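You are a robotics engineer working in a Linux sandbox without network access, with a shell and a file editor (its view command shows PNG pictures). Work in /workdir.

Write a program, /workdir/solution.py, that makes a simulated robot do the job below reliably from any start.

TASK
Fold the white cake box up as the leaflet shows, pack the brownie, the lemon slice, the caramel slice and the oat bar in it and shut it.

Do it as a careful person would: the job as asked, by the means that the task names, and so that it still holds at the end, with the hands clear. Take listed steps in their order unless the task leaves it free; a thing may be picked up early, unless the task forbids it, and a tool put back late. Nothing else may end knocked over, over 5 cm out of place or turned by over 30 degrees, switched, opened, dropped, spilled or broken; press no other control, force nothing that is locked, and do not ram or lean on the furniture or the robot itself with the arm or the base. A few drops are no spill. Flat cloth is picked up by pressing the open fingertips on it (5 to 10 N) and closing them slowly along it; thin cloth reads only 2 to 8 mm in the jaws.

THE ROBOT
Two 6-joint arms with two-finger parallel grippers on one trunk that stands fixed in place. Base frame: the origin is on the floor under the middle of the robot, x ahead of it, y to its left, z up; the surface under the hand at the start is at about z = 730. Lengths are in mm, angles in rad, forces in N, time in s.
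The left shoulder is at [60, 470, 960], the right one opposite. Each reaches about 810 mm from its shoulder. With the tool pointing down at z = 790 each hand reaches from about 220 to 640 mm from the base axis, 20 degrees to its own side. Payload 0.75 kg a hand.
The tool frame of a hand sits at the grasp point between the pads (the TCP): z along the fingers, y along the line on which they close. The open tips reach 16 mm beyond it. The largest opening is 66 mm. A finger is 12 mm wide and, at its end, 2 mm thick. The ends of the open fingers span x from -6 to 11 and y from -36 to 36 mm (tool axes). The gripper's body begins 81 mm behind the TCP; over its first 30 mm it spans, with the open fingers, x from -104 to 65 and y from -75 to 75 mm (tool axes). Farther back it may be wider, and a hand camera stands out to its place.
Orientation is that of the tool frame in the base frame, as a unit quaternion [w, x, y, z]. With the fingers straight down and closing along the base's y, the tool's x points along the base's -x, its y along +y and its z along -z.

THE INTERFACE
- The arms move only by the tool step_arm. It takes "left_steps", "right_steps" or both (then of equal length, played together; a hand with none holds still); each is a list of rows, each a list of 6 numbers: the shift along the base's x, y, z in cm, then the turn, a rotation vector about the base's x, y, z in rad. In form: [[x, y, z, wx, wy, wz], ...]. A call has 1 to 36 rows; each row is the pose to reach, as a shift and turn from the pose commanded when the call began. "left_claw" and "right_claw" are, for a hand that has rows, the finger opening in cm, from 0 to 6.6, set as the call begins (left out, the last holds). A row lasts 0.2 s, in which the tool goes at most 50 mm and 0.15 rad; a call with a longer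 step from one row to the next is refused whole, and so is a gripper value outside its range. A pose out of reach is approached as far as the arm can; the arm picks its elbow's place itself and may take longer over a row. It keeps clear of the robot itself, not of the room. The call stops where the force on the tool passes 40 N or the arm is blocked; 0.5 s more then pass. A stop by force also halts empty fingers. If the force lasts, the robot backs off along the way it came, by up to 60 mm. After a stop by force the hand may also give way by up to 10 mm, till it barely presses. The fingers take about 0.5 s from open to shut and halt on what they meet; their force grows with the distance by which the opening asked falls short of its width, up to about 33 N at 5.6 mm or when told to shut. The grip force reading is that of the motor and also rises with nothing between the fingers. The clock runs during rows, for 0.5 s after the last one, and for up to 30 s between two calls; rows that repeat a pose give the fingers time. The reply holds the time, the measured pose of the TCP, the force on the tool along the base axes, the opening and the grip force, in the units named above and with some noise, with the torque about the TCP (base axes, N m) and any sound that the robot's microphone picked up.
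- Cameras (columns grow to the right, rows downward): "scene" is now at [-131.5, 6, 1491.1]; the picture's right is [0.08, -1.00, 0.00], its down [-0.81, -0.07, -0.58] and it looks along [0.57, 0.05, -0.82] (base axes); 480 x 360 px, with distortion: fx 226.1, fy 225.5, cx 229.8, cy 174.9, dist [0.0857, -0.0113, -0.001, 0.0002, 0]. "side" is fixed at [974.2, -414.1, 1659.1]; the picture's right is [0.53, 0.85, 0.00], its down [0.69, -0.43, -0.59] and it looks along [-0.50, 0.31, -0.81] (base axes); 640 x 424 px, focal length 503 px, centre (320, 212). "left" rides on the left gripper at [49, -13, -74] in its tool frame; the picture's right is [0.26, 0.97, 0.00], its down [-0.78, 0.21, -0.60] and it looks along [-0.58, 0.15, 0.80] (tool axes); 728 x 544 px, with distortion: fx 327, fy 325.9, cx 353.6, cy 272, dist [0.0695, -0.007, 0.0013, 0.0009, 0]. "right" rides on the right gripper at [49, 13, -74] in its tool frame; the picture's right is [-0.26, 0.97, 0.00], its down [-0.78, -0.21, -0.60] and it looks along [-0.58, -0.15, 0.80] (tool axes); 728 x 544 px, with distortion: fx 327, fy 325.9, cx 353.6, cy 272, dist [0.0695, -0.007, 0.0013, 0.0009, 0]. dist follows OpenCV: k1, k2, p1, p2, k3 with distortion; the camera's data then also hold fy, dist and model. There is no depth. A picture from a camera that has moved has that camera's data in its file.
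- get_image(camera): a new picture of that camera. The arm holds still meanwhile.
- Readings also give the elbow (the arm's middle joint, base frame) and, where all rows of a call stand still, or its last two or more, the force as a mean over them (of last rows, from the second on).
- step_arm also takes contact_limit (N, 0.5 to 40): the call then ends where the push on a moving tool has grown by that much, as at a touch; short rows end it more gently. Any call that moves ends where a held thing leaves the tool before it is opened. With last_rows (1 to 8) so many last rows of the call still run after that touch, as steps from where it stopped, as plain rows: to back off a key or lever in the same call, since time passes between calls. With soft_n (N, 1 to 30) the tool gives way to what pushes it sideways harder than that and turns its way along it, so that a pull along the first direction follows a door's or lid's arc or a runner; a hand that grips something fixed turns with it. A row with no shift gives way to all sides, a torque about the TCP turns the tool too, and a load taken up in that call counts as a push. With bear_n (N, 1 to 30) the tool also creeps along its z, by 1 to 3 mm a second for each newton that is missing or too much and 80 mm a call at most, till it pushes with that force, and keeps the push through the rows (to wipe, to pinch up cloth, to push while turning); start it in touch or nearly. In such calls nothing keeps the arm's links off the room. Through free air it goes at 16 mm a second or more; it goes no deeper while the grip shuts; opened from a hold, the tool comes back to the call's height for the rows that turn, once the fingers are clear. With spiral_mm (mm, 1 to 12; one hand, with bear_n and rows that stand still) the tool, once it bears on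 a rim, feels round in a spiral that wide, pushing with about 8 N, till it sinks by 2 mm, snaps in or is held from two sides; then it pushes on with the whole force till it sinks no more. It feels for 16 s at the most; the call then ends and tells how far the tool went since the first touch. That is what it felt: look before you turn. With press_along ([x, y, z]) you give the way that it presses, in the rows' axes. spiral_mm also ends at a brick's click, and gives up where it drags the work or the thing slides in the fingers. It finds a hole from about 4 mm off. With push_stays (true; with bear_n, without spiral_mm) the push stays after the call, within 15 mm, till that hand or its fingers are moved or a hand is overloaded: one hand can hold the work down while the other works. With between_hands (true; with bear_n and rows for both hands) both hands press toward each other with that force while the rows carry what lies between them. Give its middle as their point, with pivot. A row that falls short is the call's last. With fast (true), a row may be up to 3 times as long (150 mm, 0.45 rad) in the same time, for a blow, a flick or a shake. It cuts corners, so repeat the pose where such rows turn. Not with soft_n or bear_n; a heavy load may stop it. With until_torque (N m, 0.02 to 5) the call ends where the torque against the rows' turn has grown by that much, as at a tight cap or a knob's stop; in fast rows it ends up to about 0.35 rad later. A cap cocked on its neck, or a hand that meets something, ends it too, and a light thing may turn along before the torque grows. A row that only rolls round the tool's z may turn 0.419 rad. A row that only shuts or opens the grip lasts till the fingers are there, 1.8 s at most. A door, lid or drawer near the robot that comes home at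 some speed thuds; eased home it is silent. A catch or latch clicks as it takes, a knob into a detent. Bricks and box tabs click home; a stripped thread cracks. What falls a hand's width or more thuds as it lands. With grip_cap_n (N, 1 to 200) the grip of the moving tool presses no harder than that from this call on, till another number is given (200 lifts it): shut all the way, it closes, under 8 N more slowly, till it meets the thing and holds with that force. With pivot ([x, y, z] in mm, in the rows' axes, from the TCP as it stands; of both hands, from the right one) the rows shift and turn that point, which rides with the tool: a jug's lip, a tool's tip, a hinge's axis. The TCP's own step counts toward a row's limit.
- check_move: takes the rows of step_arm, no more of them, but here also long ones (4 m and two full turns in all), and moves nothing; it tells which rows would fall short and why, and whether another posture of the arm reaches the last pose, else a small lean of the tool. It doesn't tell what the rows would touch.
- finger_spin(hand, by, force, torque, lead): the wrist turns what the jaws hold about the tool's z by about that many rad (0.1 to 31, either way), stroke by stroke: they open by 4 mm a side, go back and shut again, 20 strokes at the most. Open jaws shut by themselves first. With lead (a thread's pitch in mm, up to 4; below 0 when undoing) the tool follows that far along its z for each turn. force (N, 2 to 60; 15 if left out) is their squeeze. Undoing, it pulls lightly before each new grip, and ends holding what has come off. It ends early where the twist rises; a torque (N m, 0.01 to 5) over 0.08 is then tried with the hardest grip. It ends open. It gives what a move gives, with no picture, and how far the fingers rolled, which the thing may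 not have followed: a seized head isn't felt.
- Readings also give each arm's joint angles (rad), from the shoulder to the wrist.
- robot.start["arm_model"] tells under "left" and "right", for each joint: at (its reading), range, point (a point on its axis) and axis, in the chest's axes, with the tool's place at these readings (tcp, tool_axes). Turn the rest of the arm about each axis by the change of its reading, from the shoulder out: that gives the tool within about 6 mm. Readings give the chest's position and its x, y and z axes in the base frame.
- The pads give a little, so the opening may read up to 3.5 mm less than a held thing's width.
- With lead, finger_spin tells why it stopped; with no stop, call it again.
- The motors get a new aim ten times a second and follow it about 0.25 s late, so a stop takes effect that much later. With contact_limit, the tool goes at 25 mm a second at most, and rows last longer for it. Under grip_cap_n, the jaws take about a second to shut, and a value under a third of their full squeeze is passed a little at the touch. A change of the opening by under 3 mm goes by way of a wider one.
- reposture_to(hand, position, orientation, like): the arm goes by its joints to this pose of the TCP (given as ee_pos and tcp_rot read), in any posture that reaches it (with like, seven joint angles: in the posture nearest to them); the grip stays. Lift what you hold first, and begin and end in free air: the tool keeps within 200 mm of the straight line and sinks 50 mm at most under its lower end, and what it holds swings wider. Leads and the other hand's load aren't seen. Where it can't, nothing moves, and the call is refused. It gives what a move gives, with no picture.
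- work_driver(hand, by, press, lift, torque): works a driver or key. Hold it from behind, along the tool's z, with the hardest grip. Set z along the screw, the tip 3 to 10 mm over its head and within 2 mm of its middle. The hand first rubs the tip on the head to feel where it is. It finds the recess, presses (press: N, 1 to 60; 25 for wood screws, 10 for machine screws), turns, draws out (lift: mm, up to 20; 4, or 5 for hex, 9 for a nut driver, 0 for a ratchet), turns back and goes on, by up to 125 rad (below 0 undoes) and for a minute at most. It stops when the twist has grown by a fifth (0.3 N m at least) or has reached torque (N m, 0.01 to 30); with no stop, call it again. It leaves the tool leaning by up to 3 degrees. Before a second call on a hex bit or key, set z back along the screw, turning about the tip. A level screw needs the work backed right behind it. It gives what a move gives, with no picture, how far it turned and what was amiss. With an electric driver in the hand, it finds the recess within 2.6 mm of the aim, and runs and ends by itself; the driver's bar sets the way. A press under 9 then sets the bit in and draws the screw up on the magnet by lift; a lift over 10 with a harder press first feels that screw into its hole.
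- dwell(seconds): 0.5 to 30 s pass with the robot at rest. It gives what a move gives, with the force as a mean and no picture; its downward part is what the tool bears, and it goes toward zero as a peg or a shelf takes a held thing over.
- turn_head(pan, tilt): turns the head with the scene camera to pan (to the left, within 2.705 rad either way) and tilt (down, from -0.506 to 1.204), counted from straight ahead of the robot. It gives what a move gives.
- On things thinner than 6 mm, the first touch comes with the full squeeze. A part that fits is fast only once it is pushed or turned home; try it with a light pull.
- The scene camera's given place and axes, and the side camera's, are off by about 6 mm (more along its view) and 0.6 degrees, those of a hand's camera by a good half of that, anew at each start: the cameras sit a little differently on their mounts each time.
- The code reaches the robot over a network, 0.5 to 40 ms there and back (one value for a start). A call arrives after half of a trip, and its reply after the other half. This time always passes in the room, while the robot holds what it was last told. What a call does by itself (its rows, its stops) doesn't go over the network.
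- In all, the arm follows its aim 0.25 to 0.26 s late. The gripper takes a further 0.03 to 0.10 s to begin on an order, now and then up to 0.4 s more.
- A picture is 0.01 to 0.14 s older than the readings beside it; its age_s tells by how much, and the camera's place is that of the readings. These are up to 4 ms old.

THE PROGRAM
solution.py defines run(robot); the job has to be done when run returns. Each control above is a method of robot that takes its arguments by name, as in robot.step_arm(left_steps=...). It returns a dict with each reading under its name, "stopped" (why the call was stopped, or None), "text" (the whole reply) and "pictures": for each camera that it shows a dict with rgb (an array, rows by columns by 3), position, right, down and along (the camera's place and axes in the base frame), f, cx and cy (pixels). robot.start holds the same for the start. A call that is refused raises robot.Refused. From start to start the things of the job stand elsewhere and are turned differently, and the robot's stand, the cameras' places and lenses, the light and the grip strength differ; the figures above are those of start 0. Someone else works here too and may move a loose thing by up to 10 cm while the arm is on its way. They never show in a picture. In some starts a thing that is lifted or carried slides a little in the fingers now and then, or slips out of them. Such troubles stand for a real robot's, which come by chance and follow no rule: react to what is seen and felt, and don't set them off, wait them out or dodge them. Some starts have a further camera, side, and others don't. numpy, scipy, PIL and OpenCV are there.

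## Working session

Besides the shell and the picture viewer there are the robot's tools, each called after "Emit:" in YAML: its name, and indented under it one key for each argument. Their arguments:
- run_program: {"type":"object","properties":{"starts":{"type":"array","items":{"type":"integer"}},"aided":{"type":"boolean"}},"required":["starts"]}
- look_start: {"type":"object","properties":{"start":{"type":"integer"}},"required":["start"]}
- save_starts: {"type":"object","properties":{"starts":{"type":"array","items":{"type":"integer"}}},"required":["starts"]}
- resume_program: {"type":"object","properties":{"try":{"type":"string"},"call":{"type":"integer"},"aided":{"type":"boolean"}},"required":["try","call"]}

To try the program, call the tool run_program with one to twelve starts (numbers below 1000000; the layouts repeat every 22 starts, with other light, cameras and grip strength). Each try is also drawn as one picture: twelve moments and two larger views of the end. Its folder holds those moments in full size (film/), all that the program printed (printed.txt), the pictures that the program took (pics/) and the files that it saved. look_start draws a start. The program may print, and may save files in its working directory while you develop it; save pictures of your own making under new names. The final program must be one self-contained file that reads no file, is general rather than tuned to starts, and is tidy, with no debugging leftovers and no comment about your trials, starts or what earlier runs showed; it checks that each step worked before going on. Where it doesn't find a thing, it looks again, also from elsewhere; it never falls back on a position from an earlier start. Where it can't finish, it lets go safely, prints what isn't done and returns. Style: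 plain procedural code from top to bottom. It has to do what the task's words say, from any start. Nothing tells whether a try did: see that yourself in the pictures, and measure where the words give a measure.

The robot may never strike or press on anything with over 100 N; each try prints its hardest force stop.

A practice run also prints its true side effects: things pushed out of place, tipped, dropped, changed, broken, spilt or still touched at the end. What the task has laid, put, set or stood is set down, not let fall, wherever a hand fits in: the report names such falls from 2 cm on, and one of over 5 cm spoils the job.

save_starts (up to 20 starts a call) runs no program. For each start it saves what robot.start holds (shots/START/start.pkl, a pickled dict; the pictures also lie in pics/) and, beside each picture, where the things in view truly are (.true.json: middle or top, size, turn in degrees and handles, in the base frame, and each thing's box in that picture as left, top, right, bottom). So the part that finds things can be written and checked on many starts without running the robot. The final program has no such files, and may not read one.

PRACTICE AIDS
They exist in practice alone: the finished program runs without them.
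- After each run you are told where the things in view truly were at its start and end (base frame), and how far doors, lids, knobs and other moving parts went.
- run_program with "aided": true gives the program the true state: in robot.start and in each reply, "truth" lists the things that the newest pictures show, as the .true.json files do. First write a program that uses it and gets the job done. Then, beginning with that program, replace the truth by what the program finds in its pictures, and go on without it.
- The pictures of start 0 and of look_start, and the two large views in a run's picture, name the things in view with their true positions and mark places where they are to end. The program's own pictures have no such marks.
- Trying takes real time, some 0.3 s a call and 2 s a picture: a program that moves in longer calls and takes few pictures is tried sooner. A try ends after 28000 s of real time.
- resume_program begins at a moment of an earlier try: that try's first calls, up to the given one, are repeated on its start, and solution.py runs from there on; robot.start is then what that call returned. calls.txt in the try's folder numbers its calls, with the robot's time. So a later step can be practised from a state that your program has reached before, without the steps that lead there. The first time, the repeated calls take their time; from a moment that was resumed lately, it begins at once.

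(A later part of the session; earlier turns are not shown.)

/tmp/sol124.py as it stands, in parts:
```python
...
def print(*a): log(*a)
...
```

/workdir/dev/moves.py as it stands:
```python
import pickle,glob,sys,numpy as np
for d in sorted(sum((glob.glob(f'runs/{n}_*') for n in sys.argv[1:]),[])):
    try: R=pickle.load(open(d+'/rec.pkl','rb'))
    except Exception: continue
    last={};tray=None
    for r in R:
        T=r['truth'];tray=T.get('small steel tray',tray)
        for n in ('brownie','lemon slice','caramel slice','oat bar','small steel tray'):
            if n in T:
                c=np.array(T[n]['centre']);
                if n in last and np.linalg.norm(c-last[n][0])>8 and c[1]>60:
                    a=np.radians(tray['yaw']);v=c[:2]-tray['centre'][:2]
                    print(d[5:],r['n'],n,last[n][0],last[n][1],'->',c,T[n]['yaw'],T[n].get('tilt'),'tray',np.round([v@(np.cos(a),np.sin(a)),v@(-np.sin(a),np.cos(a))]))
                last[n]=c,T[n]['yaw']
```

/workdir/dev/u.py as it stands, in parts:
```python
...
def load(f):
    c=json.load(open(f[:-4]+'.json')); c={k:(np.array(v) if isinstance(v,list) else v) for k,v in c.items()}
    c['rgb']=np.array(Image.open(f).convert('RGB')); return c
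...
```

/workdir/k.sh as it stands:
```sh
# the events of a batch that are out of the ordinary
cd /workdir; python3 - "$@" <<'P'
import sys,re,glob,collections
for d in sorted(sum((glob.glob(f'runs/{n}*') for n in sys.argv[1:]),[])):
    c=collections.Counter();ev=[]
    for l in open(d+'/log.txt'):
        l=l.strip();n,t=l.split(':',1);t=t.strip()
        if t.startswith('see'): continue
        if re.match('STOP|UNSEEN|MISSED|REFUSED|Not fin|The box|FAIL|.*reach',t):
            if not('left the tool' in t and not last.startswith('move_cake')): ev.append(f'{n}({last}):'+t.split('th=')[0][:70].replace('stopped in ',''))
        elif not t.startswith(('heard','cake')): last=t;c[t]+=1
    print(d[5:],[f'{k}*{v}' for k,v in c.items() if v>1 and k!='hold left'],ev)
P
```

```bash
cd /workdir && ./k.sh 180 && for d in runs/180_*; do tail -2 $d/log.txt | head -1; done; python3 dev/moves.py 180; ls runs/180_start281/film
```

```text
180_start281 ['drag_blank*2', 'prise far wall*2', 'carry_box*7', 'lock_front*2', 'move_cake caramel slice*2'] ['253(lock_front):UNSEEN ', '433(move_cake caramel slice):MISSED caramel slice [527.0, 197.0, 745.0] 0 110', '497(lower_lid):The box is folded, packed and shut.']
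180_start282 ['carry_box*5', 'prise far wing*2', 'move_cake lemon slice*2'] ['419(lower_lid):The box is folded, packed and shut.']
180_start283 ['drag_blank*3', 'prise far wall*2', 'carry_box*6', 'prise inner*2'] ['448(lower_lid):The box is folded, packed and shut.']
180_start284 ['drag_blank*2', 'carry_box*6', 'prise inner*2', 'prise far wing*2'] ['438(lower_lid):The box is folded, packed and shut.']
180_start285 ['drag_blank*2', 'carry_box*6', 'move_cake lemon slice*2'] ['429(lower_lid):The box is folded, packed and shut.']
180_start286 ['drag_blank*2', 'prise far wall*2', 'carry_box*5', 'prise far wing*2'] ['54(drag_blank):UNSEEN ', '440(lower_lid):The box is folded, packed and shut.']
180_start289 ['drag_blank*2', 'prise far wall*2', 'carry_box*6', 'prise inner*2', 'sweep near wing*2', 'sweep far wing*2', 'move_cake oat bar*2'] ['422(move_cake oat bar):STOP row 13 (left hand): the held thing left the tool; the ', '494(lower_lid):The box is folded, packed and shut.']
180_start290 ['drag_blank*2', 'sweep far wall*2', 'carry_box*6', 'prise inner*2', 'sweep far wing*2', 'prise flap*4', 'move_cake oat bar*2'] ['481(lower_lid):The box is folded, packed and shut.']
180_start295 ['drag_blank*3', 'carry_box*6', 'prise inner*2'] ['54(drag_blank):UNSEEN ', '445(lower_lid):The box is folded, packed and shut.']
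180_start296 ['drag_blank*2', 'carry_box*5', 'move_cake lemon slice*2'] ['433(lower_lid):The box is folded, packed and shut.']
180_start298 ['drag_blank*3', 'prise far wall*2', 'carry_box*5'] ['447(lower_lid):The box is folded, packed and shut.']
180_start300 ['prise far wall*2', 'carry_box*6', 'prise near wall*2', 'prise inner*2', 'prise far wing*2'] ['252(lock_front):STOP row 1 (right hand): the force on the tool passed its l', '471(lower_lid):The box is folded, packed and shut.']
496:   see th=-0 F=90 T=86 I=94 B=89 L=90 Fl=69 Sn=92 Efn=90 Ebn=90 Wn=91 Sf=91 Eff=90 Ebf=90 Wf=89 x=379 y=-56 | err T-6 I+6 Fl-19 Sn+3 x-7 y-6
418:   see th=1 F=90 T=86 I=94 B=85 L=94 Fl=70 Sn=94 Efn=90 Ebn=90 Wn=93 Sf=91 Eff=90 Ebf=90 Wf=89 x=381 y=-50 | err B-4 Fl-18 Sn+4 y-4
447:   see th=-1 F=90 T=86 I=94 B=88 L=92 Fl=115 Sn=93 Efn=90 Ebn=90 Wn=91 Sf=95 Eff=90 Ebf=90 Wf=91 x=382 y=-44 | err I+3 Fl+28 Sn+3
437:   see th=-0 F=90 T=86 I=94 B=88 L=92 Fl=71 Sn=90 Efn=90 Ebn=90 Wn=91 Sf=90 Eff=90 Ebf=90 Wf=89 x=382 y=-44 | err T-4 I+5 Fl-17
428:   see th=-0 F=90 T=86 I=94 B=81 L=96 Fl=52 Sn=93 Efn=90 Ebn=90 Wn=92 Sf=96 Eff=90 Ebf=90 Wf=90 x=386 y=-47 | err T-7 I+7 B-7 Fl-34 Sn+3
439:   see th=-0 F=90 T=86 I=94 B=89 L=90 Fl=70 Sn=92 Efn=90 Ebn=90 Wn=92 Sf=88 Eff=90 Ebf=90 Wf=90 x=378 y=-44 | err T-4 I+5 Fl-18 Sn+3 y-3
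493:   see th=0 F=90 T=86 I=94 B=86 L=93 Fl=62 Sn=92 Efn=90 Ebn=90 Wn=90 Sf=95 Eff=90 Ebf=90 Wf=89 x=380 y=-47 | err T-6 I+6 Fl-24
480:   see th=-0 F=90 T=86 I=94 B=87 L=97 Fl=115 Sn=90 Efn=90 Ebn=91 Wn=92 Sf=92 Eff=90 Ebf=90 Wf=89 x=385 y=-42 | err T-4 I+4 B-3 L+5 Fl+27 x+11
444:   see th=-2 F=90 T=86 I=94 B=87 L=93 Fl=115 Sn=91 Efn=90 Ebn=90 Wn=91 Sf=90 Eff=90 Ebf=90 Wf=90 x=383 y=-43 | err T-7 I+7 Fl+28 y+4
432:   see th=-0 F=90 T=86 I=94 B=90 L=90 Fl=71 Sn=93 Efn=90 Ebn=90 Wn=91 Sf=88 Eff=90 Ebf=90 Wf=89 x=381 y=-44 | err Fl-17 Sn+3 x-9 y+4
446:   see th=-0 F=90 T=86 I=94 B=88 L=92 Fl=70 Sn=93 Efn=90 Ebn=90 Wn=90 Sf=91 Eff=90 Ebf=90 Wf=90 x=379 y=-46 | err Fl-17 Sn+3 x-7 y-4
470:   see th=-0 F=90 T=86 I=94 B=91 L=89 Fl=114 Sn=92 Efn=90 Ebn=90 Wn=91 Sf=90 Eff=90 Ebf=90 Wf=90 x=380 y=-46 | err T-5 I+5 Fl+26 Sn+3
180_start281 429 caramel slice [447. 148. 745.] 113.0 -> [527. 197. 745.] 115.0 0 tray [  2. -57.]
180_start282 355 lemon slice [454. 137. 744.] -97.0 -> [536. 112. 744.] -96.0 0 tray [15. 47.]
180_start285 365 lemon slice [486. 246. 744.] -74.0 -> [574. 278. 744.] -65.0 0 tray [-6. 58.]
180_start289 437 oat bar [514. 293. 745.] 88.0 -> [474. 134. 741.] 92.0 0 tray [-159.  137.]
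180_start290 434 oat bar [433. 231. 745.] 88.0 -> [499. 235. 745.] 88.0 0 tray [11. 43.]
180_start296 369 lemon slice [323. 289. 744.] -168.0 -> [319. 259. 744.] -174.0 0 tray [ 8. -8.]
00_0s.png
01_43s.png
02_110s.png
03_143s.png
04_214s.png
05_352s.png
06_493s.png
07_778s.png
08_910s.png
09_1064s.png
10_1263s.png
11_1404s.png
```

View /workdir/runs/180_start285/film.png

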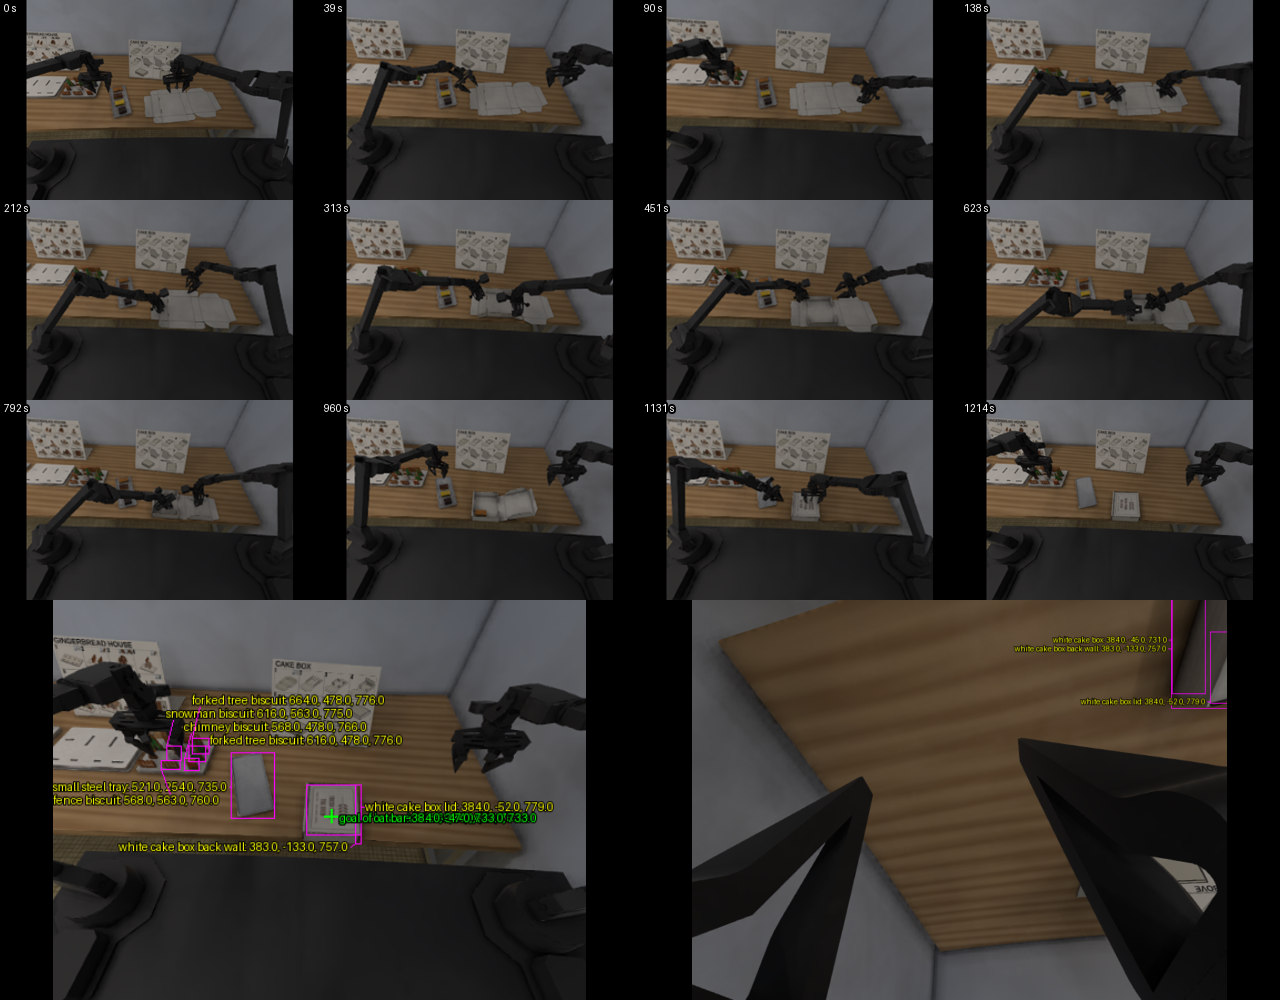

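```bash
cd /workdir && python3 - <<'P'
import pickle,glob
for d in sorted(glob.glob('runs/180_*')):
    R=pickle.load(open(d+'/rec.pkl','rb'));T={}
    for r in R[-5:]: T.update(r['truth'])
    print(d[5:],{k[15:]:v['now'] for k,v in T.items() if 'now' in v and any(w in k for w in('lid','back wall','top'))})
P
cat src/a_arm.py
```

```text
180_start281 {'back wall': 90.0, 'lid': 92.2, 'right lid wing': 91.3, 'left lid wing': 89.1, 'wall top': 91.9, 'lid flap': 88.0}
180_start282 {'back wall': 89.0, 'lid': 92.6, 'right lid wing': 91.1, 'left lid wing': 89.6, 'wall top': 86.3, 'lid flap': 87.4}
180_start283 {'back wall': 89.2, 'lid': 92.6, 'right lid wing': 90.3, 'left lid wing': 91.0, 'wall top': 88.3, 'lid flap': 87.5}
180_start284 {'back wall': 89.9, 'lid': 92.0, 'right lid wing': 91.0, 'left lid wing': 89.4, 'wall top': 90.4, 'lid flap': 88.2}
180_start285 {'back wall': 88.0, 'lid': 94.2, 'right lid wing': 91.1, 'left lid wing': 90.5, 'wall top': 92.7, 'lid flap': 85.6}
180_start286 {'back wall': 90.0, 'lid': 92.1, 'right lid wing': 90.3, 'left lid wing': 90.2, 'wall top': 90.5, 'lid flap': 88.1}
180_start289 {'back wall': 88.0, 'lid': 93.8, 'right lid wing': 90.2, 'left lid wing': 89.8, 'wall top': 92.2, 'lid flap': 86.0}
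180_start290 {'back wall': 89.9, 'lid': 92.2, 'right lid wing': 90.8, 'left lid wing': 89.7, 'wall top': 89.8, 'lid flap': 88.0}
180_start295 {'back wall': 88.8, 'lid': 93.1, 'right lid wing': 90.4, 'wall top': 92.6, 'lid flap': 86.8}
180_start296 {'back wall': 89.9, 'lid': 92.0, 'right lid wing': 91.1, 'wall top': 86.6, 'lid flap': 88.1, 'left lid wing': 89.2}
180_start298 {'back wall': 89.4, 'lid': 92.9, 'left lid wing': 90.6, 'wall top': 84.7, 'lid flap': 87.2, 'right lid wing': 90.4}
180_start300 {'back wall': 90.0, 'lid': 91.7, 'left lid wing': 90.2, 'wall top': 91.0, 'lid flap': 88.5, 'right lid wing': 90.6}
"""Fold the cake box, pack the four cakes in it and shut it.

Lengths are in mm and angles in rad. A hand's pose is the point midway between the
ends of its fingers together with the rotation matrix of its tool frame.
"""
import itertools
import re

import cv2
import numpy as np
from scipy.ndimage import gaussian_filter, map_coordinates
from scipy.spatial.transform import Rotation

DEG = np.pi / 180
EX, EY, EZ = np.eye(3)
HANDS = ("left", "right")
SIGN = {"left": 1.0, "right": -1.0}
TABLE = 730.0


class GiveUp(Exception):
    """A step could not be finished."""


class Stopped(Exception):
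    """The robot cut a move short."""


def vec(*values):
    return np.array(values, float)


def unit(v):
    return v / np.linalg.norm(v)


def wrap(angle):
    return (angle + np.pi) % (2 * np.pi) - np.pi


def rot(vector):
    return cv2.Rodrigues(np.asarray(vector, float))[0]


def rotvec(matrix):
    return Rotation.from_matrix(matrix).as_rotvec()


def rot_y(angle):
    c, s = np.cos(angle), np.sin(angle)
    return np.array([[c, 0, s], [0, 1, 0], [-s, 0, c]])


def rot_z(angle):
    c, s = np.cos(angle), np.sin(angle)
    return np.array([[c, -s, 0], [s, c, 0], [0, 0, 1]])


# ---------------------------------------------------------------- the arms

SHOULDER = {hand: vec(60, 470 * SIGN[hand], 960) for hand in HANDS}
UPPER_ARM = vec(59.55, 0, 300)
FOREARM = 300.0
WRIST_TO_TCP = 200.0
TIP = vec(4, 0, 16)
STIFFNESS = vec(80, 230, 230, 30, 60, 15)
DOWN = np.diag([-1.0, 1, -1])

# Corners of the hand, from the fingertips in the tool's axes.
HAND_CORNERS = np.array([(x, way * y, z) for way in (1, -1) for x, y, z in (
    (0, 36, 0), (0, 75, -97), (62, 40, -77), (-108, 25, -97), (-108, 25, -150), (0, 50, -250))], float)

# Per arm: its readings, the pose last aimed at and the one commanded for it, and how far the
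# true joints (offset) and the camera (mount) are from the read ones.
ARM = {hand: {"offset": np.zeros(6), "mount": np.zeros(6)} for hand in HANDS}
SOUNDS = []


def forward(hand, q):
    """The pose of a hand at the joint angles q."""
    upper = rot_z(q[0]) @ rot_y(q[1])
    fore = upper @ rot_y(q[2])
    tool = fore @ rot_z(q[3]) @ rot_y(q[4]) @ rot_z(q[5])
    wrist = SHOULDER[hand] + upper @ UPPER_ARM + fore[:, 2] * FOREARM
    return wrist + tool @ (TIP + EZ * WRIST_TO_TCP), tool


def inverse(hand, point, tool):
    """The joint angles for a pose, with the elbow up and the wrist bent down."""
    wrist = point - tool @ (TIP + EZ * WRIST_TO_TCP) - SHOULDER[hand]
    upper, crook = np.linalg.norm(UPPER_ARM), np.arctan2(UPPER_ARM[0], UPPER_ARM[2])
    bend = np.arccos(np.clip((wrist @ wrist - upper**2 - FOREARM**2) / (2 * upper * FOREARM), -1, 1))
    heading = np.arctan2(wrist[1], wrist[0])
    lean = (np.arctan2(np.hypot(wrist[0], wrist[1]), wrist[2])
            - np.arctan2(FOREARM * np.sin(bend), upper + FOREARM * np.cos(bend)))
    m = (rot_z(heading) @ rot_y(lean + bend)).T @ tool
    return vec(heading, lean - crook, bend + crook, np.arctan2(m[1, 2], m[0, 2]),
               np.arccos(np.clip(m[2, 2], -1, 1)), np.arctan2(m[2, 1], -m[2, 0]))


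def slack(q):
    """How far the joints sag beyond their command, and the half width of their dead band."""
    fore = rot_y(q[1] + q[2])
    wrist = fore @ rot_z(q[3])
    along = (wrist @ rot_y(q[4]))[:, 2]
    moment = vec(-along[1], along[0], 0)
    sag = vec(0, 0.987 * np.sin(q[1] + 0.196) + 0.55 * fore[0, 2] + 0.05 * along[0],
              0.527 * fore[0, 2] + 0.2 * along[0], 0.6 * moment @ fore[:, 2],
              0.3 * moment @ wrist[:, 1] + 0.05, 0)
    band = vec(0.233, 0.231 + 0.431 * sag[1], 0.487, 0.11, 0.11, 0.37)
    return sag * DEG, band * DEG


def read(reply):
    """Takes the readings of a reply over."""
    for hand in HANDS:
        w, x, y, z = reply[hand + "_tcp_rot"]
        tool = Rotation.from_quat([x, y, z, w]).as_matrix()
        ARM[hand]["q"] = inverse(hand, reply[hand + "_ee_pos"] + tool @ TIP, tool)
        ARM[hand]["width"] = reply[hand + "_width"]
        ARM[hand]["force"] = np.array(reply[hand + "_wrist_force"])
        ARM[hand]["torque"] = np.array(reply[hand + "_torque"])
    SOUNDS.extend(line for line in reply["text"].splitlines() if "heard" in line)


def pose_of(hand):
    """Where a hand truly is."""
    return forward(hand, ARM[hand]["q"] + ARM[hand]["offset"])


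def jacobian(hand, q):
    """How far the fingertips go (m) and turn (rad) for each rad of each joint."""
    point, tool = forward(hand, q)
    moved = [forward(hand, q + step) for step in np.eye(6) * 1e-5]
    return np.array([np.r_[(p - point) / 1000, rotvec(r @ tool.T)] for p, r in moved]).T * 1e5


def commands_for(hand, poses):
    """The poses to command so that the hand, for all its sag and friction, follows the given ones.

    A third item in a pose is the force with which the fingertips are to push there.
    """
    arm = ARM[hand]
    sag, band = slack(arm["q"])
    lead = np.clip(wrap(inverse(hand, *arm["command"]) + sag - arm["q"]) / band, -1, 1)
    last = arm["q"]
    commands = []
    for pose in poses:
        q = inverse(hand, *pose[:2]) - arm["offset"]
        sag, band = slack(q)
        lead = np.clip(lead + wrap(q - last) / (0.12 * band + 0.02 * DEG), -1, 1)
        strain = jacobian(hand, q).T @ pose[2] / STIFFNESS if len(pose) > 2 else 0
        commands.append(forward(hand, q - sag + lead * band + strain))
        last = q
    return commands


def rows_between(starts, goals, step, turn):
    """Evenly spaced poses of each hand from its start to its goal."""
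    rows = 1 + int(max(max(np.linalg.norm(goals[hand][0] - starts[hand][0]) / step,
                           np.linalg.norm(rotvec(goals[hand][1] @ starts[hand][1].T)) / turn) for hand in goals))
    return [{hand: between(starts[hand], goals[hand], (row + 1) / rows) for hand in goals} for row in range(rows)]


def halted(hands):
    """Notes that a stop has put these hands' commands about where they stood."""
    for hand in hands:
        ARM[hand]["command"] = forward(hand, ARM[hand]["q"] - 0.6 * slack(ARM[hand]["q"])[0])
        ARM[hand]["aim"] = pose_of(hand)
        ARM[hand]["unsure"] = True


def play(robot, paths, claws=None, carrying=False, **options):
    """Takes the hands through their poses, one pose a row; claws are openings in mm.

    Unless carrying, the move goes on if something slips from the fingers, as card does when it is stroked.
    """
    goals = [dict(zip(paths, poses)) for poses in zip(*(commands_for(hand, paths[hand]) for hand in paths))]
    openings = {hand + "_claw": claws[hand] / 10 for hand in paths if hand in (claws or {})}
    aims = {hand: paths[hand][-1] if hand in paths else ARM[hand]["aim"] for hand in HANDS}
    while goals:
        hands = list(goals[0])
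        rows = [{hand: ARM[hand]["command"] for hand in hands}]
        for goal in goals:
            rows += rows_between(rows[-1], goal, 45, 0.14)
        rows, goals, steps = rows[1:37], rows[37:], {}
        for hand in hands:
            point, tool = ARM[hand]["command"]
            steps[hand + "_steps"] = [np.r_[(p - r @ TIP - point + tool @ TIP) / 10, rotvec(r @ tool.T)].tolist()
                                      for p, r, _ in (row[hand] for row in rows)]
        reply = robot.step_arm(**steps, **openings, **options)
        read(reply)
        openings, stop = {}, reply["stopped"] or ""
        for hand in hands:
            ARM[hand]["command"], ARM[hand]["aim"] = rows[-1][hand][:2], aims[hand]
        if "left the tool" in stop and not carrying:
            goals = [{hand: goal.get(hand, ARM[hand]["command"]) for hand in HANDS}
                     for goal in rows[int(re.search(r"\d+", stop).group()) - 1:] + goals]
            halted(HANDS)
        elif stop or "out of reach" in reply["text"]:
            halted([hand for hand in HANDS if stop or hand + " hand out of reach" in reply["text"]])
            raise Stopped(stop or "out of reach")


def between(a, b, share):
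    pushes = [pose[2] if len(pose) > 2 else np.zeros(6) for pose in (a, b)]
    return (a[0] + (b[0] - a[0]) * share, rot(rotvec(b[1] @ a[1].T) * share) @ a[1],
            pushes[0] + (pushes[1] - pushes[0]) * share)


def move(robot, ways, step=25.0, claws=None, **options):
    """Takes the hands through their waypoints in lockstep, by at most step mm a row."""
    paths = {hand: [] for hand in ways}
    last = {hand: ARM[hand]["aim"] for hand in ways}
    for index in range(max(len(way) for way in ways.values())):
        goal = {hand: way[min(index, len(way) - 1)] for hand, way in ways.items()}
        rows = 1 + int(max(max(np.linalg.norm(goal[hand][0] - last[hand][0]) / step,
                               np.linalg.norm(rotvec(goal[hand][1] @ last[hand][1].T)) / 0.09)
                           for hand in ways))
        for hand in ways:
            paths[hand] += [between(last[hand], goal[hand], (row + 1) / rows) for row in range(rows)]
        last = goal
    play(robot, paths, claws, **options)


def raised(pose, height):
    """The pose, lifted if need be to this height over the table."""
    return vec(*pose[0][:2], max(pose[0][2], TABLE + height)), pose[1]


def travel(robot, goals, height=0, claws=None):
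    """Takes the hands through free air to their poses: up to the height, across as the joints turn, and down."""
    ways = {}
    for hand, goal in goals.items():
        start, end = raised(ARM[hand]["aim"], height), raised(goal, height)
        joints = np.linspace(inverse(hand, *start), inverse(hand, *end), 6)[1:-1]
        heights = np.linspace(start[0][2], end[0][2], 6)[1:-1] - TABLE
        across = [raised(forward(hand, q), z) for q, z in zip(joints, heights)]
        ways[hand] = [ARM[hand]["aim"][:2], start] + across + [end, goal, goal]
    move(robot, ways, 35, claws)


def tool_frame(heading, lean, roll):
    """Fingers that lean from straight down toward a heading, rolled about themselves (degrees)."""
    return rot_z(heading * DEG) @ rot_y(-lean * DEG) @ rot_z(roll * DEG) @ DOWN


def stretch(hand, point, tool):
    """How far the wrist is from the shoulder at a pose."""
    return np.linalg.norm(point - tool @ (TIP + EZ * WRIST_TO_TCP) - SHOULDER[hand])


def parked(hand):
    """A pose that leaves the scene camera's view of the table free."""
    return vec(380, 400 * SIGN[hand], TABLE + 240), DOWN


def reset_arms(robot):
    """Sends the arms to their parked poses by their joints, after which their commanded poses are known."""
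    for hand in HANDS:
        point, tool = parked(hand)
        x, y, z, w = Rotation.from_matrix(tool).as_quat()
        joints = np.insert(inverse(hand, point, tool) * np.where((1, 0, 0, 1, 0, 1), -SIGN[hand], 1), 2, 0)
        read(robot.reposture_to(hand=hand, position=(point - tool @ TIP).tolist(), orientation=[w, x, y, z],
                                like=joints.tolist()))
        ARM[hand].update(command=(point, tool), aim=pose_of(hand), unsure=False)
```

```bash
cd /workdir && cat src/b_see.py src/c_cal.py
```

```text
# ---------------------------------------------------------------- the cameras

# How far the scene camera is shifted and turned from where it is said to be.
SCENE_ERROR = np.zeros(6)


def stated_pose(picture):
    axes = np.transpose([picture["right"], picture["down"], picture["along"]])
    return np.array(picture["position"], float), Rotation.from_matrix(axes).as_matrix()


def seat_cameras(start):
    """Notes where each hand's camera is said to sit on its tool."""
    for hand in HANDS:
        position, axes = stated_pose(start["pictures"][hand])
        point, tool = forward(hand, ARM[hand]["q"])
        ARM[hand]["seat"] = tool.T @ (position - point), tool.T @ axes


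def view_of(camera, picture):
    """A picture with its camera's true pose, how much card each pixel shows and what the hands hide."""
    position, axes = stated_pose(picture)
    rgb = gaussian_filter(np.asarray(picture["rgb"], np.float32), (0.7, 0.7, 0))
    view = {"camera": camera, "rgb": rgb, "position": position, "axes": axes,
            "focal": vec(picture["f"], picture.get("fy", picture["f"])),
            "centre": vec(picture["cx"], picture["cy"]), "dist": picture.get("dist", np.zeros(5))}
    if camera in HANDS:
        view["seat"] = ARM[camera]["seat"]
        tool = axes @ view["seat"][1].T
        view["q"] = inverse(camera, position - tool @ view["seat"][0], tool)
        view["position"], view["axes"] = camera_pose(view, ARM[camera]["offset"], ARM[camera]["mount"])
    else:
        view = nudged(view, SCENE_ERROR)
    light = rgb.max(axis=2) / np.percentile(rgb.max(axis=2), 97)
    blueness = rgb[..., 2] / (rgb[..., 0] + 1)
    wooden = (abs(blueness - 0.53) < 0.14) & (abs(rgb[..., 1] / (rgb[..., 0] + 1) - 0.78) < 0.1) & (light > 0.4)
    view["wood"] = np.median(np.vstack([rgb[wooden], (80, 64, 44)]), axis=0)
    wood = view["wood"][2] / view["wood"][0]
    card = rgb[..., 2] - wood * rgb[..., 0]
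    view["card"] = card / ((1 - wood) * np.percentile(rgb[..., 1], 97))
    view["grey"] = np.clip((blueness / wood - 1.2) / 0.5, 0, 1)
    size = 9 if camera in HANDS else 3
    dark = cv2.morphologyEx((light < 0.3).astype(np.uint8), cv2.MORPH_OPEN, np.ones((size, size)))
    view["hidden"] = cv2.dilate(dark, np.ones((size, size)))
    return view


def take(robot, camera):
    return view_of(camera, robot.get_image(camera=camera)["pictures"][camera])


def camera_pose(view, offset, mount):
    point, tool = forward(view["camera"], view["q"] + offset)
    return point + tool @ (view["seat"][0] + mount[:3]), tool @ rot(mount[3:]) @ view["seat"][1]


def nudged(view, change):
    return dict(view, position=view["position"] + change[:3], axes=rot(change[3:]) @ view["axes"])


def project(view, points):
    """The pixels at which points show; those behind the camera fall far outside the picture."""
    local = (points - view["position"]) @ view["axes"]
    flat = np.clip(local[..., :2] / np.maximum(local[..., 2:], 1e-3), -1.7, 1.7)
    x, y = flat[..., 0], flat[..., 1]
    k1, k2, p1, p2, k3 = view["dist"]
    r = x * x + y * y
    gain = 1 + r * (k1 + r * (k2 + r * k3))
    return view["centre"] + view["focal"] * np.stack([x * gain + 2 * p1 * x * y + p2 * (r + 2 * x * x),
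                                                      y * gain + p1 * (r + 2 * y * y) + 2 * p2 * x * y], -1)


def sample(image, pixels, outside=0.0):
    return map_coordinates(image, [pixels[..., 1], pixels[..., 0]], order=1, cval=outside)


def settle(residuals, state, rounds=1):
    """Least squares by Gauss-Newton steps; gives the new state and its covariance."""
    for _ in range(rounds):
        now = residuals(state)
        slope = np.array([residuals(state + step) - now for step in np.eye(len(state)) * 1e-3]).T * 1e3
        covariance = np.linalg.inv(slope.T @ slope)
        state = state - covariance @ slope.T @ now
    return state, covariance


# ---------------------------------------------------------------- the box's shape

# The box's frame has its origin under the middle of the base, x across the side walls and
# y toward the front wall. Each panel: its name, the panel that it hinges on, a point on that
# crease, the way that it leads off from the crease, and its outline in the flat blank.
BOARD = 2.8
SIDES = {"near": -1.0, "far": 1.0}


def both_halves(*half):
    return list(half) + [(-x, y) for x, y in half[::-1]]


PANELS = [
    ("base", None, (0, 0), (0, 1), both_halves((101.6, -86.5), (101.6, 86.6))),
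    ("front", "base", (0, 86.6), (0, 1), both_halves((103.5, 86.6), (103.5, 137.8))),
    ("top", "front", (0, 137.8), (0, 1), both_halves((99.7, 137.8), (99.3, 144.5))),
    ("inner", "top", (0, 144.5), (0, 1),
     both_halves((99.3, 144.5), (96.3, 193.3), (73.7, 193.3), (72, 196), (40, 196), (38.3, 193.3))),
    ("back", "base", (0, -86.5), (0, -1), both_halves((101.8, -137.6), (101.8, -86.5))),
    ("lid", "back", (0, -137.6), (0, -1), both_halves((98.3, -301.3), (98.3, -137.6))),
    ("flap", "lid", (0, -301.3), (0, -1), both_halves((81, -344.5), (92.3, -301.3)))]
for side, way in SIDES.items():
    PANELS += [(side + name, parent, (way * x, y), (way * out_x, out_y), [(way * u, v) for u, v in outline][::int(way)])
               for name, parent, (x, y), (out_x, out_y), outline in (
        (" wall", "base", (101.6, 0), (1, 0), [(101.6, -83.2), (152.8, -83.2), (152.8, 83.2), (101.6, 83.2)]),
        (" front ear", side + " wall", (0, 83.2), (0, 1),
         [(105.3, 83.2), (150.8, 83.2), (150.8, 123), (141, 142.7), (105.3, 142.7)]),
        (" back ear", side + " wall", (0, -83.2), (0, -1),
         [(105.3, -142), (141, -142), (150.8, -121.7), (150.8, -83.2), (105.3, -83.2)]),
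        (" wing", "lid", (97.1, 0), (1, 0), [(98.3, -294), (140.3, -278.3), (140.3, -191.5), (132, -176),
                                             (123.5, -162), (115, -152), (107, -147), (98.3, -144.3)]))]
SLOTS = [[(x, 77), (x, 81.7), (x + 36.5, 81.7), (x + 36.5, 77)] for x in (-74.5, 38)]
INDEX = {panel[0]: index for index, panel in enumerate(PANELS)}

# The box as last seen: the angle of each panel to the one it hinges on, then its x and y.
# The base's angle is the box's turn on the table.
BOX = np.zeros(len(PANELS) + 2)

# The panels that the tabs hold at their angles.
LOCKED = []


def blank_cell(points):
    """The row and column of the blank's plan in which flat points lie."""
    cells = np.clip(np.nan_to_num(points[..., :2]) * 4 + 1440.5, 0, 2399).astype(int)
    return cells[..., 1], cells[..., 0]


def draw_blank():
    """A plan that tells the panel at each place of the blank, and points along all the panels' edges."""
    plan = np.full((2400, 2400), -1, np.int16)
    outlines = [(index, index, np.array(panel[4], float)) for index, panel in enumerate(PANELS)]
    edges = []
    for index, fill, outline in outlines + [(0, -1, np.array(slot, float)) for slot in SLOTS]:
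        cv2.fillPoly(plan, [np.int32(np.transpose(blank_cell(outline)[::-1]))], fill)
        for a, b in zip(outline, np.roll(outline, -1, axis=0)):
            count, along = int(np.linalg.norm(b - a) / 5), unit(b - a)
            edges += [(index, *(a + (b - a) * (i + 0.5) / count), BOARD / 2, along[1], -along[0], 0)
                      for i in range(count)]
    edges = np.array(edges)
    owner, points, normals = edges[:, 0].astype(int), edges[:, 1:4], edges[:, 4:]
    return plan, owner, points, normals, plan[blank_cell(points + 0.8 * normals)] < 0


PLAN, EDGE_OWNER, EDGE_POINT, EDGE_NORMAL, EDGE_IS_CUT = draw_blank()

# The edges that the locked front wall hides: those of its inside, of its ears and of the slots.
EDGE_IS_TUCKED = (np.isin(EDGE_OWNER, [INDEX[name] for name in ("inner", "near front ear", "far front ear")])
                  | (EDGE_OWNER == 0) & (abs(EDGE_POINT[:, 1] - 79.4) < 3))


def panel_frames(box):
    """The turn and the shift that take each panel from the flat blank to the room."""
    turns, shifts = [rot_z(box[0])], [vec(box[-2], box[-1], TABLE)]
    for angle, (_, parent, crease, out, _) in zip(box[1:], PANELS[1:]):
        turn, crease = turns[INDEX[parent]], vec(*crease, BOARD / 2)
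        turns.append(turn @ rot(vec(out[1], -out[0], 0) * angle))
        shifts.append(shifts[INDEX[parent]] + (turn - turns[-1]) @ crease)
    return np.array(turns), np.array(shifts)


def first_hit(frames, origin, targets):
    """At what share of the way from origin to each target a ray first meets the card."""
    turns, shifts = frames
    start = np.einsum("pji,pj->pi", turns, origin - shifts)[:, None]
    rays = (targets - origin) @ turns + 1e-9
    share = (BOARD / 2 - start[..., 2]) / rays[..., 2]
    met = PLAN[blank_cell(start + rays * share[..., None])] == np.arange(len(PANELS))[:, None]
    return np.where(met & (share > 0), share, np.inf).min(axis=0)


def placed(frames, owner, points):
    return np.einsum("nij,nj->ni", frames[0][owner], points) + frames[1][owner]


def family(names):
    """The panels of these names and all that hang on them."""
    members = [INDEX[name] for name in names]
    for name, parent, *_ in PANELS[1:]:
        if INDEX[parent] in members:
            members.append(INDEX[name])
    return members


# ---------------------------------------------------------------- seeing the box

def match_edges(view, box, reach, panels):
    """Seeks the edges at which the card's white should end, within reach pixels of their places.

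    Gives their panels and flat points, the pixels found, the way across each edge, how far off
    and how plain it is there, and its weight.
    """
    frames, eye = panel_frames(box), view["position"]
    chosen = np.isin(EDGE_OWNER, panels) & ~(EDGE_IS_TUCKED & bool(LOCKED))
    owner, flat, out = EDGE_OWNER[chosen], EDGE_POINT[chosen], EDGE_NORMAL[chosen]
    sight = np.einsum("pji,pj->pi", frames[0], eye - frames[1])[owner] - flat
    sight /= np.linalg.norm(sight, axis=1, keepdims=True)
    flat = flat + np.sign(sight[:, 2:]) * EZ * BOARD / 2
    points = placed(frames, owner, flat)
    pixels = project(view, points)
    along = project(view, placed(frames, owner, flat + np.cross(out, EZ))) - pixels + 1e-9
    length = np.linalg.norm(along, axis=1)
    across = along[:, ::-1] * vec(1, -1) / length[:, None]
    width = np.sum(across * (project(view, placed(frames, owner, flat + out)) - pixels), axis=1)
    across *= np.sign(width)[:, None]
    beyond = placed(frames, owner, flat + out * np.where(EDGE_IS_CUT[chosen], 1, 4 / (abs(sight[:, 2]) + 0.05))[:, None])
    rimmed = EDGE_IS_CUT[chosen] & (np.sum(sight * out, axis=1) > 0.15)
    shown = ((sample(view["hidden"], pixels, 1) == 0) & (abs(width) > 0.08) & (first_hit(frames, eye, points) > 1)
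             & (rimmed | np.isinf(first_hit(frames, eye, beyond))))
    pixels, across = pixels[shown], across[shown]
    steps = np.arange(-reach - 1.5, reach + 1.6, 0.5)
    line = pixels[:, None] + across[:, None] * steps[:, None]
    card = sample(view["card"], line)
    drop = (card[:, :-4] - card[:, 4:]) * (sample(view["hidden"], line[:, 4:], 1) == 0)
    peaks = (drop[:, 1:-1] >= drop[:, :-2]) & (drop[:, 1:-1] >= drop[:, 2:])
    best = 1 + np.argmax(peaks * np.tanh(drop[:, 1:-1] / 0.2) * (1 - 0.5 * (steps[3:-3] / reach) ** 2), axis=1)
    before, at, after = (drop[np.arange(len(best)), best + i] for i in (-1, 0, 1))
    off = steps[best + 2] + 0.25 * np.clip((before - after) / np.minimum(before - 2 * at + after, -1e-6), -2, 2)
    return {"owner": owner[shown], "flat": flat[shown], "pixel": pixels + across * off[:, None], "across": across,
            "off": off, "plain": np.clip((at - 0.04) / 0.1, 0, 1), "weight": np.minimum(length[shown], 1.0)}


def support(views, box, panels, reach=2.0):
    """How many of the panels' edges that should show do show, and how many should."""
    matches = [match_edges(view, box, reach, panels) for view in views]
    return (sum(m["weight"] @ (m["plain"] * np.maximum(0, 1 - 0.5 * (m["off"] / reach) ** 2)) for m in matches),
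            sum(m["weight"].sum() for m in matches) + 1e-6)


def fit_edges(views, box, box_spread, camera_spread, reaches, panels):
    """Fits the box and the cameras' poses to the edges, each within about its spread.

    Gives the box, how uncertain its values still are, and the changes of the cameras.
    """
    spread = np.r_[box_spread, np.tile(camera_spread, len(views))]
    free = np.flatnonzero(spread)

    def unpack(state):
        change = np.zeros(len(spread))
        change[free] = state * spread[free]
        return box + change[:len(box)], change[len(box):].reshape(-1, 6)

    def residuals(state):
        guess, changes = unpack(state)
        frames = panel_frames(guess)
        return np.concatenate([state] + [
            np.sum((project(nudged(view, change), placed(frames, m["owner"], m["flat"])) - m["pixel"]) * m["across"], axis=1)
            for view, change, m in zip(views, changes, matches)])

    state = np.zeros(len(free))
    for reach in reaches:
        guess, changes = unpack(state)
        matches = [match_edges(nudged(view, change), guess, reach, panels) for view, change in zip(views, changes)]
        trust = np.concatenate([m["plain"] * m["weight"] for m in matches])
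        for scale in (reach / 2, reach / 4):
            misses = residuals(state)[len(free):]
            weights = np.r_[np.ones(len(free)), np.sqrt(trust / (scale**2 + misses**2))]
            state, covariance = settle(lambda values: weights * residuals(values), state)
    doubt = unpack(np.sqrt(np.diag(covariance)))[0] - box
    return unpack(state)[0], doubt, unpack(state)[1]


ALL_PANELS = list(range(len(PANELS)))
CAMERA_PLAY = vec(0.4, 0.4, 0.4, 0.002, 0.002, 0.002)


def box_spread(shift, fold):
    return np.r_[shift / 200, np.where(np.isin(ALL_PANELS[1:], LOCKED), 0, fold * DEG), shift, shift]


def surprise(box, expected):
    """A small cost for angles that aren't as expected; it decides where the edges don't."""
    return 4 * np.minimum(abs(box - expected)[:-2], 0.3).sum()


def seek_angles(views, box, moved):
    """A few unlike boxes with the moved panels at the angles that show best, sought from the base outward."""
    best = unlike = [(0, box)]
    for index, (name, (low, high)) in enumerate(moved.items()):
        panels = np.setdiff1d(family([name]), family(list(moved)[index + 1:]))
        trials, unlike = [], []
        for (score, guess), fold in itertools.product(best, np.arange(low, high + 1, 2) * DEG):
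            trial = np.where(np.arange(len(box)) == INDEX[name], fold, guess)
            gain = np.dot(support(views, trial, panels, 4.0), (1, -0.35)) - surprise(trial, guess)
            trials.append((score + gain, trial))
        trials.sort(key=lambda trial: -trial[0])
        for score, trial in trials:
            if len(unlike) < 3 and all(abs(trial - other).max() > 11 * DEG for _, other in unlike):
                unlike.append((score, trial))
        best = trials[:6] + unlike[1:]
    return [guess for _, guess in unlike]


def track(views, boxes, moved):
    """The box as the views show it, sought near these boxes.

    The panels that were worked on are given in moved, each with its least and greatest angle.
    """
    still = np.setdiff1d(ALL_PANELS, family(moved))
    fits = []
    for box, reaches in itertools.product(boxes, ((5, 3), (24, 16, 10, 6, 3))):
        start = fit_edges(views, box, box_spread(reaches[0] / 3, 2), CAMERA_PLAY * 0, reaches, still)[0]
        for guess in seek_angles(views, start, moved):
            guess, doubt, changes = fit_edges(views, guess, box_spread(3, 3), CAMERA_PLAY, (7, 4, 3), ALL_PANELS)
            seen = [nudged(view, change) for view, change in zip(views, changes)]
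            shown, due = support(seen, guess, ALL_PANELS)
            fits.append((shown - 0.35 * due - surprise(guess, box), guess, doubt, seen))
    return max(fits, key=lambda fit: fit[0])[1:]


# The table as a grid of cells, and a patch of such cells round the origin.
CELL = 4.0
GRID = np.dstack(np.meshgrid(np.arange(0, 1000, CELL), np.arange(-800, 800, CELL), TABLE, indexing="ij"))
PATCH = np.dstack(np.meshgrid(np.arange(-95, 96) * CELL, np.arange(-95, 96) * CELL, 0, indexing="ij"))


def seek_shape(view, shapes):
    """Where one of these patches best matches something pale with wood round it: how well, which, and where."""
    pixels = project(view, GRID)
    table = np.float32((2 * sample(view["grey"], pixels) - 1) * (sample(view["hidden"], pixels, 1) == 0))
    found = []
    for index, shape in enumerate(np.float32(shapes)):
        pattern = 2.2 * shape - cv2.erode(shape, np.ones((9, 9))) - cv2.dilate(shape, np.ones((9, 9)))
        pattern /= np.where(pattern > 0, pattern[pattern > 0].sum(), -pattern[pattern < 0].sum())
        scores = cv2.filter2D(table, -1, pattern / 2, borderType=cv2.BORDER_CONSTANT)
        found.append((scores.max(), index, GRID.reshape(-1, 3)[scores.argmax(), :2]))
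    return max(found)


def covered(view, box, cells):
    """Which of these cells the box hides from the camera."""
    return np.isfinite(first_hit(panel_frames(box), view["position"], cells.reshape(-1, 3))).reshape(cells.shape[:2])


def find_box(view, box, turns):
    """Seeks the box all over the table, at each of these turns; None if it doesn't show."""
    score, index, place = seek_shape(view, [covered(view, np.r_[turn, box[1:]], PATCH + vec(*box[-2:], TABLE))
                                            for turn in turns])
    guess = np.r_[turns[index], box[1:-2], place]
    guess = fit_edges([view], guess, box_spread(10, 0), CAMERA_PLAY * 0, (4, 3, 2), ALL_PANELS)[0]
    return guess if score > 0.3 and np.divide(*support([view], guess, ALL_PANELS)) > 0.5 else None


def find_tray(view):
    """The corners of the tray, known by its pale floor round a row of four cakes; None if it doesn't show."""
    turns = np.arange(0, 180, 4) * DEG
    shapes = []
    for turn in turns:
        along, across, _ = np.moveaxis(abs(PATCH @ rot_z(turn)), 2, 0)
        shapes.append((along < 150) & (across < 62) & ((across > 30) | (abs(along % 72 - 36) > 18)))
    score, index, place = seek_shape(view, shapes)
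    corners = np.array([(150, 62, 0), (-150, 62, 0), (-150, -62, 0), (150, -62, 0)]) @ rot_z(-turns[index])
    return corners[:, :2] + place if score > 0.35 else None


def free_depth(view, box, tray):
    """How far ahead the table is free, in front of the robot and to its right."""
    pixels = project(view, GRID)
    known = cv2.fillPoly(np.uint8(covered(view, box, GRID)), [np.int32((tray - GRID[0, 0, :2])[:, ::-1] / CELL)], 1)
    taken = np.uint8((sample(view["grey"], pixels, 1) > 0.5) & (cv2.dilate(known, np.ones((9, 9))) == 0))
    taken = cv2.morphologyEx(taken, cv2.MORPH_OPEN, np.ones((5, 5))) > 0
    x, y = GRID[..., 0], GRID[..., 1]
    return x[taken & (x > 480) & (y > -480) & (y < 120)].min(initial=900)


# ---------------------------------------------------------------- calibration

# The corners of the tray and how far ahead the table is free.
ROOM = {}
JOINT_SPREAD = vec(0.02, 0.02, 0.02, 0.05, 0.05, 0.05)
MOUNT_SPREAD = vec(4, 4, 4, 0.006, 0.006, 0.006)

# The outline of the open fingers' ends as a hand's camera sees it, in the tool's axes.
FINGER_EDGES = np.array([[(-10.5, 33, -30), (-5.1, 33, 0)], [(-5.1, 33, 0), (4.9, 33, 0)],
                         [(4.9, 34, 0), (10, 39.4, -20)]])
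FINGER_EDGES = np.r_[FINGER_EDGES, FINGER_EDGES[:, ::-1] * vec(1, -1, 1)]


def finger_pixels(view, mount, onward=0.0):
    shares = vec(0.3, 0.5, 0.7)[:, None, None] + onward
    points = (FINGER_EDGES[:, 0] * (1 - shares) + FINGER_EDGES[:, 1] * shares).reshape(-1, 3)
    return project(nudged(dict(view, position=view["seat"][0], axes=view["seat"][1]), mount), points)


def finger_outline(views):
    """The pixels of the fingers' outline in the mean of a hand's views, and the weighted way across it at each."""
    mean = np.mean([view["rgb"][..., 0] for view in views], axis=0)
    state = np.zeros(6)
    for reach in (40, 25, 15, 8, 4):
        pixels = finger_pixels(views[0], state * MOUNT_SPREAD)
        along = finger_pixels(views[0], state * MOUNT_SPREAD, 0.01) - pixels
        across = along[:, ::-1] * vec(1, -1) / np.linalg.norm(along, axis=1, keepdims=True)
        steps = np.arange(-reach, reach, 0.1)
        light = sample(mean, pixels[:, None] + across[:, None] * steps[:, None])
        off = steps[15 + np.argmax(light[:, 30:] - light[:, :-30], axis=1), None]
        pixels, across = pixels + across * off, across / np.sqrt(1 + (3 * off / reach) ** 2)
        state = settle(lambda values: np.r_[values, np.sum(
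            (finger_pixels(views[0], values * MOUNT_SPREAD) - pixels) * across, axis=1)], state, 2)[0]
    return views[0], pixels, across


def sighting(view, reaches):
    """The view with its camera's pose in the box's frame, as the flat blank shows it; None if it doesn't."""
    position, axes = camera_pose(view, ARM[view["camera"]]["offset"], ARM[view["camera"]]["mount"])
    seen = dict(view, position=position, axes=axes)
    seen = nudged(seen, fit_edges([seen], BOX, BOX * 0, CAMERA_PLAY * reaches[0] * 0.6, reaches, ALL_PANELS)[2][0])
    shown, due = support([seen], BOX, ALL_PANELS)
    if shown < max(0.72 * due, 60):
        return None
    turn = rot_z(-BOX[0])
    return dict(view, in_box=(turn @ (seen["position"] - vec(*BOX[-2:], 0)), turn @ seen["axes"]))


def solve_errors(sightings, fingers):
    """Sets the errors of the joints and camera mounts and the box's pose so that they explain the sightings.

    Gives by how much each sighting still misses, as a multiple of what is usual.
    """
    spread = np.r_[JOINT_SPREAD, MOUNT_SPREAD, JOINT_SPREAD, MOUNT_SPREAD, 0.02, 15, 15]

    def misses(state):
        values = state * spread
        errors = dict(zip(HANDS, values[:24].reshape(2, 2, 6)))
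        turn, origin = rot_z(BOX[0] + values[24]), vec(*(BOX[-2:] + values[25:]), 0)
        rows = []
        for seen in sightings:
            position, axes = camera_pose(seen, *errors[seen["camera"]])
            rows.append(np.r_[position - origin - turn @ seen["in_box"][0],
                              rotvec(axes @ (turn @ seen["in_box"][1]).T)] / (1.5 * CAMERA_PLAY))
        for view, pixels, across in fingers:
            rows.extend(np.sum((finger_pixels(view, errors[view["camera"]][1]) - pixels) * across, axis=1).reshape(-1, 6))
        return np.array(rows)

    state, weights = np.zeros(len(spread)), 1
    for _ in range(5):
        state = settle(lambda values: np.r_[values, (weights * misses(values)).ravel()], state)[0]
        squares = np.mean(misses(state) ** 2, axis=1)
        weights = 1 / np.sqrt(1 + squares[:, None] / 4)
    values = state * spread
    for hand, (offset, mount) in zip(HANDS, values[:24].reshape(2, 2, 6)):
        ARM[hand]["offset"], ARM[hand]["mount"] = offset, mount
    BOX[[0, -2, -1]] += values[24:]
    return np.sqrt(squares[:len(sightings)])


def viewpoints(hand, count):
    """Safe poses, as unlike each other as can be, from which a hand's camera sees the blank."""
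    target = vec(*BOX[-2:], TABLE) + rot_z(BOX[0]) @ vec(0, 100 * SIGN[hand] - 30, 0)
    target[0] = max(target[0], 340)
    bearing = np.arctan2(*(target - SHOULDER[hand])[1::-1]) / DEG
    poses, joints = [parked(hand)], [inverse(hand, *parked(hand))]
    for swing, lean, roll, distance in itertools.product((-60, -30, 0, 30, 60), (0, 20, 35, 50),
                                                         range(-120, 121, 30), (180, 240, 300)):
        tool = tool_frame(bearing + swing, lean, roll)
        sight = tool @ vec(-0.5, 0, 0.87)
        point = target - sight * distance - tool @ vec(45, 0, -90)
        corners, q = point + HAND_CORNERS @ tool.T, inverse(hand, point, tool)
        if (sight[2] < -0.6 and 250 < stretch(hand, point, tool) < 570 and 0.5 < q[4] < 2.0 and abs(q[5]) < 2.3
                and np.all(corners > (200, -520, TABLE + 80)) and np.all(corners[:, 0] < ROOM["depth"] - 30)):
            poses.append((point, tool))
            joints.append(q)
    joints = np.array(joints) * vec(3, 3, 3, 1.5, 1.5, 1)
    apart = np.linalg.norm(joints[:, None] - joints, axis=2)
    chosen, tour = [0], [0]
    for _ in range(count):
        chosen.append(apart[chosen[1:] or chosen].min(axis=0).argmax())
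    while set(chosen) - set(tour):
        tour.append(min(set(chosen) - set(tour), key=lambda index: apart[tour[-1], index]))
    return [poses[index] for index in tour[1:]]


def survey(robot):
    """Finds the blank, the tray and the free table with the scene camera; gives the view."""
    for pan, tilt in ((0.05, 0.9), (0.3, 0.8), (-0.25, 1.0)):
        read(robot.turn_head(pan=pan, tilt=tilt))
        view = take(robot, "scene")
        box = find_box(view, np.r_[BOX[:-2], 400, -100], np.arange(-90, 91, 5) * DEG)
        tray = find_tray(view)
        if box is not None and tray is not None:
            BOX[:] = box
            ROOM.update(tray=tray, depth=free_depth(view, box, tray))
            return view
    raise GiveUp("the blank or the tray of cakes is not to be seen")


def calibrate(robot):
    """Measures the errors of the arms and cameras against the flat blank."""
    for _ in range(3):
        survey(robot)
        before, views, fingers = BOX.copy(), [], []
        for hand in HANDS:
            for pose in viewpoints(hand, 10):
                travel(robot, {hand: pose}, claws={hand: 66})
                views.append(take(robot, hand))
            travel(robot, {hand: parked(hand)})
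            own = [view for view in views if view["camera"] == hand]
            fingers.append(finger_outline(own))
            ARM[hand]["fingers"] = np.uint8(np.mean([view["hidden"] for view in own], axis=0) > 0.6)
        scene = survey(robot)
        if np.linalg.norm(BOX[-2:] - before[-2:]) > 4 or abs(BOX[0] - before[0]) > DEG:
            continue
        for reaches in ((36, 26, 16, 10, 6, 4, 3), (12, 7, 4, 3)):
            sightings = [seen for seen in (sighting(view, reaches) for view in views) if seen]
            misses = solve_errors(sightings, fingers)
        good = [seen["camera"] for seen, miss in zip(sightings, misses) if miss < 2.5]
        for hand in HANDS:
            ARM[hand]["aim"] = pose_of(hand)
        if min(good.count(hand) for hand in HANDS) >= 5:
            change = fit_edges([scene], BOX, BOX * 0, 2 * MOUNT_SPREAD, (10, 6, 3, 2), ALL_PANELS)[2][0]
            SCENE_ERROR[:] += change
            survey(robot)
            return
    raise GiveUp("the hands' cameras don't agree on where the blank lies")
```

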